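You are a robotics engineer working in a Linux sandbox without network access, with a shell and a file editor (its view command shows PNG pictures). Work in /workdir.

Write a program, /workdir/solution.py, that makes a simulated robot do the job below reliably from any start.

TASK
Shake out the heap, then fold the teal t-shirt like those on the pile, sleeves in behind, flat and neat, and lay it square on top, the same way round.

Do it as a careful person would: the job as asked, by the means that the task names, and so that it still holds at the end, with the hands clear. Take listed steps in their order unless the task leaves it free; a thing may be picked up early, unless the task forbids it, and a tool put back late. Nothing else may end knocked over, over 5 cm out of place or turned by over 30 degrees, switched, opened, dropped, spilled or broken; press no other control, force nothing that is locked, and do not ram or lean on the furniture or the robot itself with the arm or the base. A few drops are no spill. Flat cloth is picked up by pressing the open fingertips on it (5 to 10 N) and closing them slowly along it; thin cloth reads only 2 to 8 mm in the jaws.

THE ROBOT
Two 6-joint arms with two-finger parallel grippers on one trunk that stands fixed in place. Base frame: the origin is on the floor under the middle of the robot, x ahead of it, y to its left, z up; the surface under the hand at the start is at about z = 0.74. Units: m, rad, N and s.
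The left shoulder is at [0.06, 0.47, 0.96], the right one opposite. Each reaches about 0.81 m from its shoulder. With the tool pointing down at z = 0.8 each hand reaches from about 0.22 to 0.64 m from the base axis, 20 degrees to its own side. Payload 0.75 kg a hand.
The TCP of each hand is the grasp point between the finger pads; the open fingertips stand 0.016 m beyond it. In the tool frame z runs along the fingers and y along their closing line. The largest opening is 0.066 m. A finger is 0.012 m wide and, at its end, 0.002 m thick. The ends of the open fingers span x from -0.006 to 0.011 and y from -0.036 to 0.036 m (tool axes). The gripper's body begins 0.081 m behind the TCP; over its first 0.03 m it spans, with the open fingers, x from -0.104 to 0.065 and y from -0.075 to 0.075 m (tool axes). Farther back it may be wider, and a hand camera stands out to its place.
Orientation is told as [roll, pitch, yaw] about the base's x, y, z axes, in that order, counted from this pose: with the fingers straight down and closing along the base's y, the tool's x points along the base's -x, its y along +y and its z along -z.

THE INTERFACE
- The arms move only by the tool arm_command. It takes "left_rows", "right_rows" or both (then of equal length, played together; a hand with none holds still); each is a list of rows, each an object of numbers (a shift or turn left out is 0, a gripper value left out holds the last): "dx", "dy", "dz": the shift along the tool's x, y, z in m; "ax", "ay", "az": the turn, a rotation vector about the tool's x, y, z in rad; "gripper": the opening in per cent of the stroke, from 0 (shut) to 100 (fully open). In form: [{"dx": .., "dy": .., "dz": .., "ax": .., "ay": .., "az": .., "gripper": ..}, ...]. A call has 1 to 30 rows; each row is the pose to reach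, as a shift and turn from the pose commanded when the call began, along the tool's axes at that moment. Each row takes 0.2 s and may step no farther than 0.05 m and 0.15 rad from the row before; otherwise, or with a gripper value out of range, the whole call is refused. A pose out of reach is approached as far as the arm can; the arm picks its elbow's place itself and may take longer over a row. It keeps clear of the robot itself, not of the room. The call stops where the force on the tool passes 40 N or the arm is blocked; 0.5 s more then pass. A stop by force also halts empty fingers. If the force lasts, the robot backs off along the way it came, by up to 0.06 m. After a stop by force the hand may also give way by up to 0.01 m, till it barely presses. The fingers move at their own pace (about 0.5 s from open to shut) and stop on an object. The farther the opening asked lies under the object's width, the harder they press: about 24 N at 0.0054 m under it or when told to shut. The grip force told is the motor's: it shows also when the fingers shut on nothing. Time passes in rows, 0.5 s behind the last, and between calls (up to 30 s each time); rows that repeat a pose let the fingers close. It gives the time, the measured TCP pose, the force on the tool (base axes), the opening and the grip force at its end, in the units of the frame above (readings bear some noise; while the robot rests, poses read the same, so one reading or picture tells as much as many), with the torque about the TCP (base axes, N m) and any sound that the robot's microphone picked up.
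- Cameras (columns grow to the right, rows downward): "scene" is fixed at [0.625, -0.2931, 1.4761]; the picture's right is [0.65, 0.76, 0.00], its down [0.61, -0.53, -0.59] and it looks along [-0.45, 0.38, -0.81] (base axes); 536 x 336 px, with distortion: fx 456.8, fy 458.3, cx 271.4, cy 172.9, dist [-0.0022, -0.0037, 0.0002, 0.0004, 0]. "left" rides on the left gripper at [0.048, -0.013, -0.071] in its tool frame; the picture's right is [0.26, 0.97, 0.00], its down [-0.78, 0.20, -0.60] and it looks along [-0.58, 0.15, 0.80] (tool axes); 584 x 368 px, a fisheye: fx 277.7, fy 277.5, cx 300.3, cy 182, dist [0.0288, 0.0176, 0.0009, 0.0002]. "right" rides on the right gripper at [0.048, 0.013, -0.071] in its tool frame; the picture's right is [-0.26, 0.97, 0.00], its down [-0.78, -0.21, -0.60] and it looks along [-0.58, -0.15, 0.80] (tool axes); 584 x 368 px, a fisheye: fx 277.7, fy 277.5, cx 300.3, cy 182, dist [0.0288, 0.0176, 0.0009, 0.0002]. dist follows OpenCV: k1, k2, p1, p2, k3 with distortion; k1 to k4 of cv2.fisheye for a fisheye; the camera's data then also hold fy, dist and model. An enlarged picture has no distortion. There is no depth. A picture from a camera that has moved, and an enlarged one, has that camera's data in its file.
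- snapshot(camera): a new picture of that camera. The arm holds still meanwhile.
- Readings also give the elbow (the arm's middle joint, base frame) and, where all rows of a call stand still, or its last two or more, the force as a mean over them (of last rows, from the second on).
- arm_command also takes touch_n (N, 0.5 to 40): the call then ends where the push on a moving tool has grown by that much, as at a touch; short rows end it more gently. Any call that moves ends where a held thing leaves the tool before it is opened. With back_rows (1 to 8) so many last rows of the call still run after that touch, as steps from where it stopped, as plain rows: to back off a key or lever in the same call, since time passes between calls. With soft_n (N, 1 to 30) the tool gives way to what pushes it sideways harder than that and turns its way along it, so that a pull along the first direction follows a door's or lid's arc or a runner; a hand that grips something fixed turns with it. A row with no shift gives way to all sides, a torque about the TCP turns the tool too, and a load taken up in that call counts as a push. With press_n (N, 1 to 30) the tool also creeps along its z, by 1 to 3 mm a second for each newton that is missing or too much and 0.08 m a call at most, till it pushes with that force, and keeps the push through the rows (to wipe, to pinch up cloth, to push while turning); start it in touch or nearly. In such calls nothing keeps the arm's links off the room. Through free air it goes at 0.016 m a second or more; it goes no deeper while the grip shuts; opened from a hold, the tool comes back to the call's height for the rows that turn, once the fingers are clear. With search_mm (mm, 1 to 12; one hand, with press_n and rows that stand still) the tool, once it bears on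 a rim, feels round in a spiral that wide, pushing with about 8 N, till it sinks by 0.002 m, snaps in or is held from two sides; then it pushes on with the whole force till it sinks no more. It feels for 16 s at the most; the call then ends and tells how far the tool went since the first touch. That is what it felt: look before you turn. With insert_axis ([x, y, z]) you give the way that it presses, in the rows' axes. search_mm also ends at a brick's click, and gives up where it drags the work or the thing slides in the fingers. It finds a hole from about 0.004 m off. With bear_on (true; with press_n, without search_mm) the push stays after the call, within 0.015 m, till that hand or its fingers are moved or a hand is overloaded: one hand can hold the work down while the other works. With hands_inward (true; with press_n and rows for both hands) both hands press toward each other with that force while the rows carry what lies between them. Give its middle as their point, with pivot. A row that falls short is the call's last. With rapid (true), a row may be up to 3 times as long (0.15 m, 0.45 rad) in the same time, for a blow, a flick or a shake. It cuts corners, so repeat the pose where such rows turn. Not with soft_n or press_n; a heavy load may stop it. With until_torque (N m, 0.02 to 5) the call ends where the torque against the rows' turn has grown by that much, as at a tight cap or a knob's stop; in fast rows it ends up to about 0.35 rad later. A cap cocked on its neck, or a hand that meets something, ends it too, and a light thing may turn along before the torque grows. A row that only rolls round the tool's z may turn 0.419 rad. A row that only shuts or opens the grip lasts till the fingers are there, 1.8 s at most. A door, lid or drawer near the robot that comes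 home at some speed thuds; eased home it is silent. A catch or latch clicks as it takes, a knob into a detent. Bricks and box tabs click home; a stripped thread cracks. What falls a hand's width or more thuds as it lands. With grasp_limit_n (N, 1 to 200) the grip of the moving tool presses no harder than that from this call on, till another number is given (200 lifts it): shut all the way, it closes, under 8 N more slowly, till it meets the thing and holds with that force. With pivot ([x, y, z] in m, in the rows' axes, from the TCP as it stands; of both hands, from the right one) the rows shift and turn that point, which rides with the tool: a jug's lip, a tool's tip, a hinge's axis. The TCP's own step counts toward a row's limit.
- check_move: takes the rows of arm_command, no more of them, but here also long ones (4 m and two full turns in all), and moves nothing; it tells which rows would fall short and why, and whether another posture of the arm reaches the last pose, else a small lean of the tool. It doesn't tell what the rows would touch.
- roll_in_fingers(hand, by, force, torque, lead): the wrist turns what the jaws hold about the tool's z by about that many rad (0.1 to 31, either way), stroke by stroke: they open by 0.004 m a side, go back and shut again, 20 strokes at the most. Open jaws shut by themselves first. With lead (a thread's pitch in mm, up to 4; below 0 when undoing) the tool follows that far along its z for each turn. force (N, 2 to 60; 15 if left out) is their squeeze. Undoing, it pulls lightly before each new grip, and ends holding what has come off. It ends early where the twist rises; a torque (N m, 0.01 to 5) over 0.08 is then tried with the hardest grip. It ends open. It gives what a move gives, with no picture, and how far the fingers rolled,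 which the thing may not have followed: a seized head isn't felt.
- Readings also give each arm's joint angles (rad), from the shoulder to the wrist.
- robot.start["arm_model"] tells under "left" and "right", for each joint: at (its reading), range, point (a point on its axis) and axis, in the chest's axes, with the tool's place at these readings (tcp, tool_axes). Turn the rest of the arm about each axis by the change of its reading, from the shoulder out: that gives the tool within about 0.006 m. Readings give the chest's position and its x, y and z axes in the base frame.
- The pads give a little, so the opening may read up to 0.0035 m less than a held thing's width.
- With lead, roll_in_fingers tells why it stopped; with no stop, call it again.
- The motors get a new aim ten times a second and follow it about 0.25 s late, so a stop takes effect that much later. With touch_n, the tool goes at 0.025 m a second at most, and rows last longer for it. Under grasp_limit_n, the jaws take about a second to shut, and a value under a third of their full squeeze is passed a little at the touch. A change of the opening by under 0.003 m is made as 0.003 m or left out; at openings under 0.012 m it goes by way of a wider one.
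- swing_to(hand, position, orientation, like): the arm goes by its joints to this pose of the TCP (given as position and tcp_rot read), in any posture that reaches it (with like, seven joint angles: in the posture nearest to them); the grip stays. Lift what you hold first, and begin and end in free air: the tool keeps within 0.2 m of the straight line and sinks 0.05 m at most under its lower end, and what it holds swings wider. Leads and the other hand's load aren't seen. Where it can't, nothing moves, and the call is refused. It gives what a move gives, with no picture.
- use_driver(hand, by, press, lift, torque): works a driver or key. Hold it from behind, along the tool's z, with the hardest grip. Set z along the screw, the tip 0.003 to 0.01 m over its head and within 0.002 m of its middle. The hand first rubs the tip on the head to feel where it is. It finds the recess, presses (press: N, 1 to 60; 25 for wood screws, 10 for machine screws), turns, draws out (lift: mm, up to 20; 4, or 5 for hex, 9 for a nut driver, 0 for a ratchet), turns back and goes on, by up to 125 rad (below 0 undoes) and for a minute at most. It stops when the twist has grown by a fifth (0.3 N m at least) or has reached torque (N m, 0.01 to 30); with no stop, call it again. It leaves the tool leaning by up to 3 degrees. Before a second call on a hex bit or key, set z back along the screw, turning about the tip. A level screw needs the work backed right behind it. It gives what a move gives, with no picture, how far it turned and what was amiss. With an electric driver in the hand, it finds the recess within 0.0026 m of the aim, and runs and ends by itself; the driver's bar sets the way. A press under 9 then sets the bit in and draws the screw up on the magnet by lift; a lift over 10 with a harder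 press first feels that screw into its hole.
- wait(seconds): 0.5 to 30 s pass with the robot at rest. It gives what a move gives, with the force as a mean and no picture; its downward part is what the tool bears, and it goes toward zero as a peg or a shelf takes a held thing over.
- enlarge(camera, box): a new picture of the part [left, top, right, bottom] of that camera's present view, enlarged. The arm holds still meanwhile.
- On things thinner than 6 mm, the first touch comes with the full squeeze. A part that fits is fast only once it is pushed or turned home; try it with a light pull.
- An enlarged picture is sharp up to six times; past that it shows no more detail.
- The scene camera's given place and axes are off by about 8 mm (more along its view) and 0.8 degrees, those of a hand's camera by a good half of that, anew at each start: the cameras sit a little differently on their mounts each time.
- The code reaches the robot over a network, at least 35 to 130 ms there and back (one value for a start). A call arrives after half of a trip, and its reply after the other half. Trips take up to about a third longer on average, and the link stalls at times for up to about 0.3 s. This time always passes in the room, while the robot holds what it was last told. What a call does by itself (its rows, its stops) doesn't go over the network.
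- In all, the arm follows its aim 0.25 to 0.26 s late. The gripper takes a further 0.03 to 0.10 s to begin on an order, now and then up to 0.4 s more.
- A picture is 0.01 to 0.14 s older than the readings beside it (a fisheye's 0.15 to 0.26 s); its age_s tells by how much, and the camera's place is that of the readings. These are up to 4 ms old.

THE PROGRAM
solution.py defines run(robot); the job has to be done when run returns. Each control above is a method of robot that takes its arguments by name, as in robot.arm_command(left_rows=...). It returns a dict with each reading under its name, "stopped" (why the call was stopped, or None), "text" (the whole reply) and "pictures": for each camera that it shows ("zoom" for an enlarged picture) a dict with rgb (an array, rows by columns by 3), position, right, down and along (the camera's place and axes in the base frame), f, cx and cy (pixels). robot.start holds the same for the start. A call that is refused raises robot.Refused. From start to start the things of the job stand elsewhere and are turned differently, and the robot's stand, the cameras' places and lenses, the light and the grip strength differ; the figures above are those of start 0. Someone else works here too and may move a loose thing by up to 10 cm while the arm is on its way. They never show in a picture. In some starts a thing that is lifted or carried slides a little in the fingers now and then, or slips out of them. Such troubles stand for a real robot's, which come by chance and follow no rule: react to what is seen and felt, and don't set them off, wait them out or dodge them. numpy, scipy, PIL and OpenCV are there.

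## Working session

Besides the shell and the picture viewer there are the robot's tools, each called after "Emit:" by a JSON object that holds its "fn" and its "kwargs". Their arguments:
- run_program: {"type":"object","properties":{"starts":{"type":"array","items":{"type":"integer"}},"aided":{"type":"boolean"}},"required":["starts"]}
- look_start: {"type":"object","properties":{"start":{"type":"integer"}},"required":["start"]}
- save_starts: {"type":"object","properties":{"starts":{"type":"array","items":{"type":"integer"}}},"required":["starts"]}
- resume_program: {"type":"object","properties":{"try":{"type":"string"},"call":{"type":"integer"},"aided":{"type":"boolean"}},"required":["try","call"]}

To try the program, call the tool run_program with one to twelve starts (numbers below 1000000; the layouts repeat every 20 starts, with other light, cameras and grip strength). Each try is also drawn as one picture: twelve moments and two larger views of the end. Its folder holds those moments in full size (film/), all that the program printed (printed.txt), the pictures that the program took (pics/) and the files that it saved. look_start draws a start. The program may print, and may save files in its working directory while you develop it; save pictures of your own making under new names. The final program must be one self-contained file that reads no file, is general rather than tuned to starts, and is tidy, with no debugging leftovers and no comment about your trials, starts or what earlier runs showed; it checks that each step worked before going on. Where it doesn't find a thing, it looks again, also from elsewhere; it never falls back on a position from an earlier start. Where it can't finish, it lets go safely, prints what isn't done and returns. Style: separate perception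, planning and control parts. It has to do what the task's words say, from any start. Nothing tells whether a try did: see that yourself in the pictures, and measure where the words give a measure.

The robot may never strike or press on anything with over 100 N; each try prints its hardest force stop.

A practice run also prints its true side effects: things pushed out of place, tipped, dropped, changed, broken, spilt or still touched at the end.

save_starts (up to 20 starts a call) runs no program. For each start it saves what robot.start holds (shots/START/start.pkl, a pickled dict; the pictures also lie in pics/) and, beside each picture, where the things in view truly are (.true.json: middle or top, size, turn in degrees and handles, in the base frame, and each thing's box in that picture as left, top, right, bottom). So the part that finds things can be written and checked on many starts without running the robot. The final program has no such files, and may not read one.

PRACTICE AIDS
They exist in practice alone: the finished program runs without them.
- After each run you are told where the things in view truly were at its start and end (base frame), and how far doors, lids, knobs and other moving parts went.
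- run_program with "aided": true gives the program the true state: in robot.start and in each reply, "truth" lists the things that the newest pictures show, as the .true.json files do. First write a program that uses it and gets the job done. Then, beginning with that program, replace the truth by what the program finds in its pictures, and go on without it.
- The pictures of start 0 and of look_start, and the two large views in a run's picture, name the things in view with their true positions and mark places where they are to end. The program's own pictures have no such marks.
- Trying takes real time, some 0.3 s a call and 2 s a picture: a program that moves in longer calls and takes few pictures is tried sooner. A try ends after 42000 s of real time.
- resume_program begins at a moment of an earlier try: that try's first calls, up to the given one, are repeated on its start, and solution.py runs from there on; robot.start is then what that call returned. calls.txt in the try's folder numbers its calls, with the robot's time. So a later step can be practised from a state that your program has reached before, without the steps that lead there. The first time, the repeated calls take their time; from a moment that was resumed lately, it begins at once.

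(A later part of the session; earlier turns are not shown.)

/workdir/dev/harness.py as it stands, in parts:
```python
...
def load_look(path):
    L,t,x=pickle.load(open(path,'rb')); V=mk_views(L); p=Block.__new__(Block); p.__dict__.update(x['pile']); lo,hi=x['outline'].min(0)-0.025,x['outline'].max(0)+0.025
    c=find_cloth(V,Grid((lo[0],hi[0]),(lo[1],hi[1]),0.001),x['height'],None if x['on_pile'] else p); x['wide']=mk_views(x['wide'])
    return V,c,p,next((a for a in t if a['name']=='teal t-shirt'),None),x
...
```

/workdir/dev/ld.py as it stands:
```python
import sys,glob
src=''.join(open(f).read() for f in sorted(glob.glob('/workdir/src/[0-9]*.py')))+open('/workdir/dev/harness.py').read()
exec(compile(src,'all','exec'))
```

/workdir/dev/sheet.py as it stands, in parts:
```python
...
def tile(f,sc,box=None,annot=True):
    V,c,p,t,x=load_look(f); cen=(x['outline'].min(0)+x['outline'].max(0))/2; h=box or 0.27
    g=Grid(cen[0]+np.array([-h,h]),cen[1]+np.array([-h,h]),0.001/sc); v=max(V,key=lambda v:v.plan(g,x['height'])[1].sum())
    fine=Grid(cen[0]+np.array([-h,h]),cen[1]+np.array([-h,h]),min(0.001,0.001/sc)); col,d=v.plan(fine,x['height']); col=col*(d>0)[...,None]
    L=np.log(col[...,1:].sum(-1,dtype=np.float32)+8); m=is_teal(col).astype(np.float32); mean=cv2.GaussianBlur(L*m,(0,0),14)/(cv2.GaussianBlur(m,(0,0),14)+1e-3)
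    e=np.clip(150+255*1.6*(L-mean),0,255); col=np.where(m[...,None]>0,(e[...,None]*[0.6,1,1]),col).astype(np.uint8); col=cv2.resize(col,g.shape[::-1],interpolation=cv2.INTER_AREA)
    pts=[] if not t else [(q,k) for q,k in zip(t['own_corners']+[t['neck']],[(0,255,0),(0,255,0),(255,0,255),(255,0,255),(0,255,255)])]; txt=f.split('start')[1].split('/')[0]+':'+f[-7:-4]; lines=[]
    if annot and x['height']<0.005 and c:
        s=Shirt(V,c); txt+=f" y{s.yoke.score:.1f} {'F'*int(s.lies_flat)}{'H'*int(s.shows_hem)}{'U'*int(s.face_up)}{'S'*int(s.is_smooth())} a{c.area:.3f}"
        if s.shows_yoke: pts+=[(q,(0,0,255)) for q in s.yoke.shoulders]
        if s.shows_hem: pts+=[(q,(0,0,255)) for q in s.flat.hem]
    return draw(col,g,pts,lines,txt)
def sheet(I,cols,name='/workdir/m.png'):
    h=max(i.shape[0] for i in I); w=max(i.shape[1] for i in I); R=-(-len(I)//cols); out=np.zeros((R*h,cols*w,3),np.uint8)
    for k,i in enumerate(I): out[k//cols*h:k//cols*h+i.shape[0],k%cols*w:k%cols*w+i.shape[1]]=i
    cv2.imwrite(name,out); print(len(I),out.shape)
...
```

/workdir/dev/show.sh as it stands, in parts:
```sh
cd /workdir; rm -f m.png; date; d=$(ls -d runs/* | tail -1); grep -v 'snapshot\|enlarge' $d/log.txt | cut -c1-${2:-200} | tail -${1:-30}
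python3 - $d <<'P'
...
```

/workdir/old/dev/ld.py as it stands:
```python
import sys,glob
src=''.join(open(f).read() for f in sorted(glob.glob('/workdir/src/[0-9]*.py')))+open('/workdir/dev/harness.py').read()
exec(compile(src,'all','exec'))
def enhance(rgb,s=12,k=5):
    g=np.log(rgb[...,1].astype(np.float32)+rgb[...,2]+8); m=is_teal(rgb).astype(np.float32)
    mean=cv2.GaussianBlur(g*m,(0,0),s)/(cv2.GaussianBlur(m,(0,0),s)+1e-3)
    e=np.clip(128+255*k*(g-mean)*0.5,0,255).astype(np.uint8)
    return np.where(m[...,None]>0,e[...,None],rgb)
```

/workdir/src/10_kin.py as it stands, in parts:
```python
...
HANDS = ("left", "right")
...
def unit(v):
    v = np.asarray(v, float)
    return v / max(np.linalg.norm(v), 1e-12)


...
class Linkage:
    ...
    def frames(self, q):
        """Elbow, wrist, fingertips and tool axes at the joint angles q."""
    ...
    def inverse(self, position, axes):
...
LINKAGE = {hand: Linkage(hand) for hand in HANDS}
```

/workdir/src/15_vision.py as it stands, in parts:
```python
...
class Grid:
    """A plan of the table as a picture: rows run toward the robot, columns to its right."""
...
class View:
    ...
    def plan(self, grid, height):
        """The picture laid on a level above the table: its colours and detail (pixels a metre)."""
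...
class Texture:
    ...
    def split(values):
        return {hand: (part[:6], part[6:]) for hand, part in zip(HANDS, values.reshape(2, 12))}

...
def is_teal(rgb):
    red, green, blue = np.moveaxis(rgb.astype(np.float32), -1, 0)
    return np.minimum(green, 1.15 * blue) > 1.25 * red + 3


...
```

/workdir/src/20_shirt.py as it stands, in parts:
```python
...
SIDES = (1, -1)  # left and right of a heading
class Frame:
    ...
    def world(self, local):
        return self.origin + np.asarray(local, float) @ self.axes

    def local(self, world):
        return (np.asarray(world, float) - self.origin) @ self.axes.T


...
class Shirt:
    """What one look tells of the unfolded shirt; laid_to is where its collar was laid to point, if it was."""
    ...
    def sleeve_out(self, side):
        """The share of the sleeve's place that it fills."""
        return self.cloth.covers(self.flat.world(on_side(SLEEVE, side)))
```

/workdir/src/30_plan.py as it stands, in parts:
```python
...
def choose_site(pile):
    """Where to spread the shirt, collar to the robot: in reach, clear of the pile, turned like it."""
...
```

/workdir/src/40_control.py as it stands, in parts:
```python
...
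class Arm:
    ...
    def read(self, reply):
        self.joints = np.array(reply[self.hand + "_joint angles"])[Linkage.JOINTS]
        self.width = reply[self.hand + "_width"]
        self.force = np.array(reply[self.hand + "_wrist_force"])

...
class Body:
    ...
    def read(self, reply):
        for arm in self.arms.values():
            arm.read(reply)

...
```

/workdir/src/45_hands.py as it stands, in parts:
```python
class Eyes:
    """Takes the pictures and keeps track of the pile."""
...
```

```bash
cd /workdir && python3 - <<'EOF'
exec(open('/workdir/dev/ld.py').read())
for h in HANDS:
    L=LINKAGE[h]; q=Eyes.OVERLOOK[h]; e,w,tip,ax=L.frames(q); d=unit(w-L.shoulder)
    for back in (0.02,0.025): print(h,back,np.round(L.inverse(tip-d*back,ax),3),tip-d*back)
print(Eyes.POSTURES[:,2])
EOF
sed -n 1,224p src/15_vision.py | sed -n 1,110p; cat dev/mock.py
```

```text
left 0.02 [ 0.475 -0.132  0.813  0.735  1.556  2.21 ] [0.292 0.188 1.4  ]
left 0.025 [ 0.475 -0.158  0.866  0.736  1.536  2.192] [0.29  0.189 1.395]
right 0.02 [ 0.672 -0.183  0.806  0.452  1.633  2.317] [ 0.259 -0.192  1.385]
right 0.025 [ 0.672 -0.209  0.859  0.451  1.609  2.305] [ 0.258 -0.193  1.381]
[0.7  1.33 1.16 1.   1.5  1.32 1.8  1.4 ]


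# ======================================================================================
# Perception: cameras and their calibration
# ======================================================================================

class Grid:
    """A plan of the table as a picture: rows run toward the robot, columns to its right."""

    def __init__(self, x_range, y_range, step):
        self.corner, self.step = np.array([x_range[1], y_range[1]]), step
        rows, columns = (np.arange(round((b - a) / step)) for a, b in (x_range, y_range))
        self.xy = (self.corner - step * np.stack(np.meshgrid(rows, columns, indexing="ij"), -1))
        self.shape = self.xy.shape[:2]

    def cells(self, xy):
        return (self.corner - np.asarray(xy)) / self.step

    def points(self, cells):
        return self.corner - np.asarray(cells) * self.step

    def sample(self, values, xy, order=1):
        cells = np.moveaxis(self.cells(xy), -1, 0)
        return ndimage.map_coordinates(values, cells, order=order, mode="nearest")

    def fill(self, polygon):
        mask = np.zeros(self.shape, np.uint8)
        cv2.fillPoly(mask, [np.round(self.cells(polygon)[:, ::-1] * 16).astype(np.int32)], 1, shift=4)
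        return mask > 0

    def outline(self, mask):
        contours = cv2.findContours(mask.astype(np.uint8), cv2.RETR_EXTERNAL, cv2.CHAIN_APPROX_NONE)[0]
        return self.points(max(contours, key=cv2.contourArea)[:, 0, ::-1])

    def disc(self, radius):
        size = 2 * max(1, round(radius / self.step)) + 1
        return cv2.getStructuringElement(cv2.MORPH_ELLIPSE, (size, size))

    def morph(self, mask, operation, radius):
        return cv2.morphologyEx(mask.astype(np.uint8), operation, self.disc(radius)) > 0

    def area(self, mask):
        return float(np.sum(mask)) * self.step ** 2


class View:
    """A picture of a hand camera with the place it was taken from."""

    def __init__(self, hand, joints, picture):
        self.hand, self.joints, self.rgb = hand, joints, np.array(picture["rgb"], np.uint8)
        self.focal = np.array([picture["f"], picture.get("fy", picture["f"])])
        self.centre = np.array([picture["cx"], picture["cy"]])
        self.fisheye = picture.get("model") == "fisheye"
        self.distortion = np.array(picture["dist"][:4]) if self.fisheye else None
        u, _, v = np.linalg.svd(np.stack([picture[k] for k in ("right", "down", "along")], 1))
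        self.position, self.axes = np.array(picture["position"]), u @ v
        tip, tool = LINKAGE[hand].forward(joints)
        self.in_tool = tool.T @ (self.position - tip), tool.T @ self.axes
        self.clear = np.ones(self.rgb.shape[:2], np.uint8)  # 0 where the fingers hide the room

    def place(self, offsets, mount):
        tip, tool = LINKAGE[self.hand].forward(self.joints + offsets)
        self.position = tip + tool @ (self.in_tool[0] + mount[3:])
        self.axes = tool @ rot_about(mount[:3]) @ self.in_tool[1]

    def spread(self, angle):
        return 1 + angle ** 2 * np.polyval(self.distortion[::-1], angle ** 2)

    def project(self, points):
        local = ((points - self.position) @ self.axes).astype(np.float32)
        off_axis = np.hypot(local[..., 0], local[..., 1]) + 1e-9
        angle = np.minimum(np.arctan2(off_axis, local[..., 2]), 1.45)
        radius = angle * self.spread(angle) if self.fisheye else np.tan(angle)
        return (local[..., :2] * (radius / off_axis)[..., None] * self.focal + self.centre).astype(np.float32)

    def rays(self, pixels):
        """Directions of the pixels in the camera's own axes."""
        flat = (np.asarray(pixels, float) - self.centre) / self.focal
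        radius = np.linalg.norm(flat, axis=-1) + 1e-12
        angle = np.arctan(radius)
        for _ in range(8 if self.fisheye else 0):
            angle = radius / self.spread(angle)
        return np.concatenate([flat * (np.sin(angle) / radius)[..., None], np.cos(angle)[..., None]], -1)

    def box_around(self, points):
        """The part of the picture that shows the points: left, top, right, bottom."""
        pixels, size = self.project(points), self.rgb.shape[1::-1]
        return [int(v) for corner in (pixels.min(0), pixels.max(0)) for v in np.clip(corner, 0, size)]

    def share_clear(self, other):
        """Takes over what the fingers hide from another picture taken at the same place."""
        pixels = np.dstack(np.meshgrid(*map(np.arange, self.rgb.shape[1::-1])))
        there = other.project(self.position + self.rays(pixels) @ self.axes.T)
        self.clear = cv2.remap(other.clear, there, None, cv2.INTER_NEAREST)
        self.clear[[0, 1, -2, -1]] = self.clear[:, [0, 1, -2, -1]] = 0

    def plan(self, grid, height):
        """The picture laid on a level above the table: its colours and detail (pixels a metre)."""
        points = np.dstack([grid.xy, np.full(grid.shape, TABLE_Z + height)])
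        pixels = self.project(points)
        seen = cv2.remap(self.clear, pixels, None, cv2.INTER_NEAREST)
        sight = points - self.position
        detail = seen * self.focal[0] * -sight[..., 2] / np.sum(sight ** 2, -1)
        return cv2.remap(self.rgb, pixels, None, cv2.INTER_CUBIC), detail.astype(np.float32)


def clear_of_fingers(views):
    """The pixels that the open fingers leave free: those that are bright in many of the views."""
    brightness = np.percentile([view.rgb.max(-1) for view in views], 70, axis=0)
    bright = (brightness > 0.5 * np.percentile(brightness, 85)).astype(np.uint8)
exec(open('/workdir/dev/ld.py').read())
PILES=[]
for s in range(20):
    for cam in ('scene','left'):
        P=[x for x in json.load(open(glob.glob(f'/workdir/shots/{s}/pics/*{cam}*.true.json')[0]))['things'] if x['name'].startswith('folded')]
        if P: break
    p=max(P,key=lambda x:x['centre'][2]); a=np.radians(p['yaw']+90); PILES.append(Block(np.array(p['centre'][:2])-0.004*direction(a),a,0.213,0.176,0.036))
class Mock:
    Refused=RuntimeError
    def __init__(s):
        s.cmd={h:LINKAGE[h].forward(Eyes.OVERLOOK[h]) for h in HANDS}; s.w={h:0.066 for h in HANDS}; s.bad=[]; s.t=0; s.start=s.reply(); s.tag=''
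    def true(s,h):
        q=LINKAGE[h].inverse(*s.cmd[h]); return q+LINKAGE[h].sag(q)
    def reply(s):
        o={'stopped':None,'text':''}
        for h in HANDS:
            o[h+'_joint angles']=np.insert(s.true(h),2,0); o[h+'_width']=max(s.w[h],0.003); o[h+'_wrist_force']=[0,0,max(0,(0.742-LINKAGE[h].forward(s.true(h))[0][2])/LINKAGE[h].give(s.cmd[h][0][:2]))]
        return o
    def arm_command(s,**k):
        H=[h for h in HANDS if h+'_rows' in k]; o=dict(s.cmd); n=len(k[H[0]+'_rows']); s.t+=0.2*n+0.6
        for i in range(2 if 'touch_n' in k else n):
            for h in H:
                r=k[h+'_rows'][i]; p,R=o[h]; R2=R@rot_about([r.get(a,0.) for a in('ax','ay','az')]); q0=s.true(h)
                s.cmd[h]=(p-TIP*R[:,2]+R@[r.get(a,0.) for a in('dx','dy','dz')]+TIP*R2[:,2],R2)
                if 'gripper' in r: s.w[h]=r['gripper']*STROKE/100
                q=LINKAGE[h].inverse(*s.cmd[h]); miss=np.linalg.norm(LINKAGE[h].forward(q)[0]-s.cmd[h][0])
                if miss>0.002 or np.any(q<Linkage.LOW-[0.2,0,0.3,0.1,0.1,0.1]) or np.any(q>Linkage.HIGH+0.06): s.bad.append((s.tag,h,'reach',s.cmd[h][0].round(3),q.round(2),round(miss,3)))
                if np.abs(s.true(h)-q0).max()>(0.9 if k.get('rapid') else 0.5): s.bad.append((s.tag,h,'jump',s.cmd[h][0].round(3),(s.true(h)-q0).round(2)))
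            F={h:LINKAGE[h].frames(s.true(h)) for h in HANDS}
            S={h:np.vstack([np.linspace(F[h][0],F[h][1],8),np.linspace(F[h][1],F[h][2]-0.1*F[h][3][:,2],4)]) for h in HANDS}
            d=np.linalg.norm(S['left'][:,None]-S['right'][None],axis=-1).min()
            if d<0.15: s.bad.append((s.tag,'both','near',round(d,3)))
        return s.reply()
def poly_cloth(P,step=0.002):
    g=Grid((P[:,0].min()-0.03,P[:,0].max()+0.03),(P[:,1].min()-0.03,P[:,1].max()+0.03),step); m=g.fill(P); return Cloth(g,m,m)
def sym(P): P=np.array(P); return np.vstack([P,P[::-1]*[1,-1]])
FLAT=sym(list(NECKLINE)+[[-0.046,0.132],[-0.075,0.18],[-0.185,0.195],[-0.185,0.155],[-0.43,0.14]])
STRIP=sym(list(NECKLINE)+[[-0.03,0.09],[-0.22,0.098],[-0.43,0.085]])
class S: pass
def fake_shirt(frame,up,hem=True):
    s=S(); s.cloth=poly_cloth(frame.world(FLAT)); s.face_up=up; s.shows_hem=hem; s.lies_flat=s.shows_yoke=True; s.flat=s.yoke=frame
    frame.hem=[frame.world([-0.414,0.12*k]) for k in SIDES]; frame.shoulders=[frame.world([-0.055,0.118*k]) for k in SIDES]; return s
def trial(tag,f):
    m=Mock(); m.tag=tag; b=Body(m); H=Hands(b); f(H); b.travel({h:LINKAGE[h].forward(Eyes.OVERLOOK[h]) for h in HANDS})
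    seen=set()
    for x in m.bad:
        if x[1:3] not in seen: seen.add(x[1:3]); print('   BAD',sum(y[1:3]==x[1:3] for y in m.bad),*x)
    return m.t
FLAT=sym(list(NECKLINE)+[[-0.046,0.132],*CUFF,[-0.181,0.15],[-0.43,0.14]])
TRAILED=sym(list(NECKLINE)+[[-0.03,0.07],[-0.06,0.08],[-0.09,0.135],[-0.17,0.11],[-0.3,0.145],[-0.43,0.14]])
if __name__=='__main__':
  for i,pile in enumerate(PILES):
    t0=time.time(); site=choose_site(pile); sh=fake_shirt(Frame(site.origin-[0.005,0],site.angle),False); T=0; m=sh.cloth.centre
    for plan in (plan_trail,plan_pull,plan_sleeve,plan_flank):
        for side in SIDES:
            r=plan(poly_cloth(sh.flat.world(TRAILED)) if plan is plan_pull else sh.cloth,sh.flat,side,pile)
            if not(r and r.axes): print('   NONE',plan.__name__,side); continue
            T+=trial(plan.__name__,lambda H:H.stroke(r,m))
    v=sh.flat.local(r.start)[0]
    sc=poly_cloth(site.world(STRIP)); st=Strip(sc,site); T+=trial('halve',lambda H:H.halve(Halving(sc,st),m))
    pk=Block(site.world([-0.26,0]),site.angle-np.pi,0.22,0.185); c=Carry(poly_cloth(pk.corners()),pk,pile); T+=trial('carry',lambda H:(H.clamp(c),H.carry(c)))
    l=plan_lay(sh,pile,None); T+=trial('hem',lambda H:(H.take(l,m),H.lay_out(l)))
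    print(i,pile.origin,round(np.degrees(pile.angle)),'site',site.origin,round(np.degrees(wrap(site.angle-np.pi))),'room',round(pile.clearance(sh.cloth.outline).min(),3),'flank',round(v,3),l.hold,'left',round((1-c.share)*np.linalg.norm(pile.origin-pk.origin),3),c.edges['right'],round(c.toward['right'],2),c.last_tilt['right'],c.first_tilt['left'],round(T),round(time.time()-t0,1))
```

```bash
cd /workdir && sed -i 's/^SIDE = .*/SIDE = np.array([[-0.22, 0.158], [-0.42, 0.155]])/' src/20_shirt.py && cat > /tmp/g.py <<'EOF'
exec(open('/workdir/dev/sheet.py').read().split("if __name__")[0])
import re
I=[]
for d in sorted(glob.glob('/workdir/runs/03[45]_start*')):
    last=None
    for l in open(d+'/log.txt'):
        if '# LAY' in l: last=l.split()[2]
        elif '# HANG' in l or 'TROUBLE' in l or 'STROKE' in l or 'ROLL' in l: last=None
        elif '# LOOK' in l and last=='hem':
            last=None
            f=d+'/views_%03d.pkl'%int(l.split()[2]); V,c,p,t,x=load_look(f); s=Shirt(V,c,choose_site(p).angle); F=s.flat
            if min(F.met.values())<0.6: continue
            for side in SIDES:
                a,b=np.meshgrid(np.arange(0.01,-0.24,-0.001),np.arange(0.04,0.25,0.001),indexing='ij')
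                g=Grid((0,0.25),(0,0.21),0.001); g.xy=F.world(np.dstack([a,side*b])); g.shape=a.shape
                v=V[0 if side==-1 else 1]; col,dd=v.plan(g,0.006); L=np.log(col[...,1:].sum(-1,dtype=np.float32)+8); m=is_teal(col).astype(np.float32); mean=cv2.GaussianBlur(L*m,(0,0),14)/(cv2.GaussianBlur(m,(0,0),14)+1e-3)
                e=np.clip(150+255*1.6*(L-mean),0,255); im=np.ascontiguousarray(np.where(m[...,None]>0,(e[...,None]*[0.6,1,1]),col).astype(np.uint8)[...,::-1])
                px=lambda q:(int((q[1]-0.04)*1000),int((0.01-q[0])*1000))
                for lat in (0.1,0.15,0.2): im[::6,int((lat-0.04)*1000)]=255
                for ah in (-0.05,-0.1,-0.15,-0.2): im[int((0.01-ah)*1000),::6]=255
                for q in F.local(np.array(t['own_corners'])[2:,:2]):
                    if q[1]*side>0: cv2.circle(im,px([q[0],abs(q[1])]),4,(255,0,255),2)
                cv2.putText(im,f"{d[-11:].replace('_start',':')}:{f[-7:-4]} {s.sleeve_out(side):.2f} {s.yoke.terms['armhole',side]:.1f}",(2,244),0,0.42,(255,255,255)); I.append(im)
sheet(I,9)
EOF
python3 /tmp/g.py
```

```text
30 (1000, 1890, 3)
```

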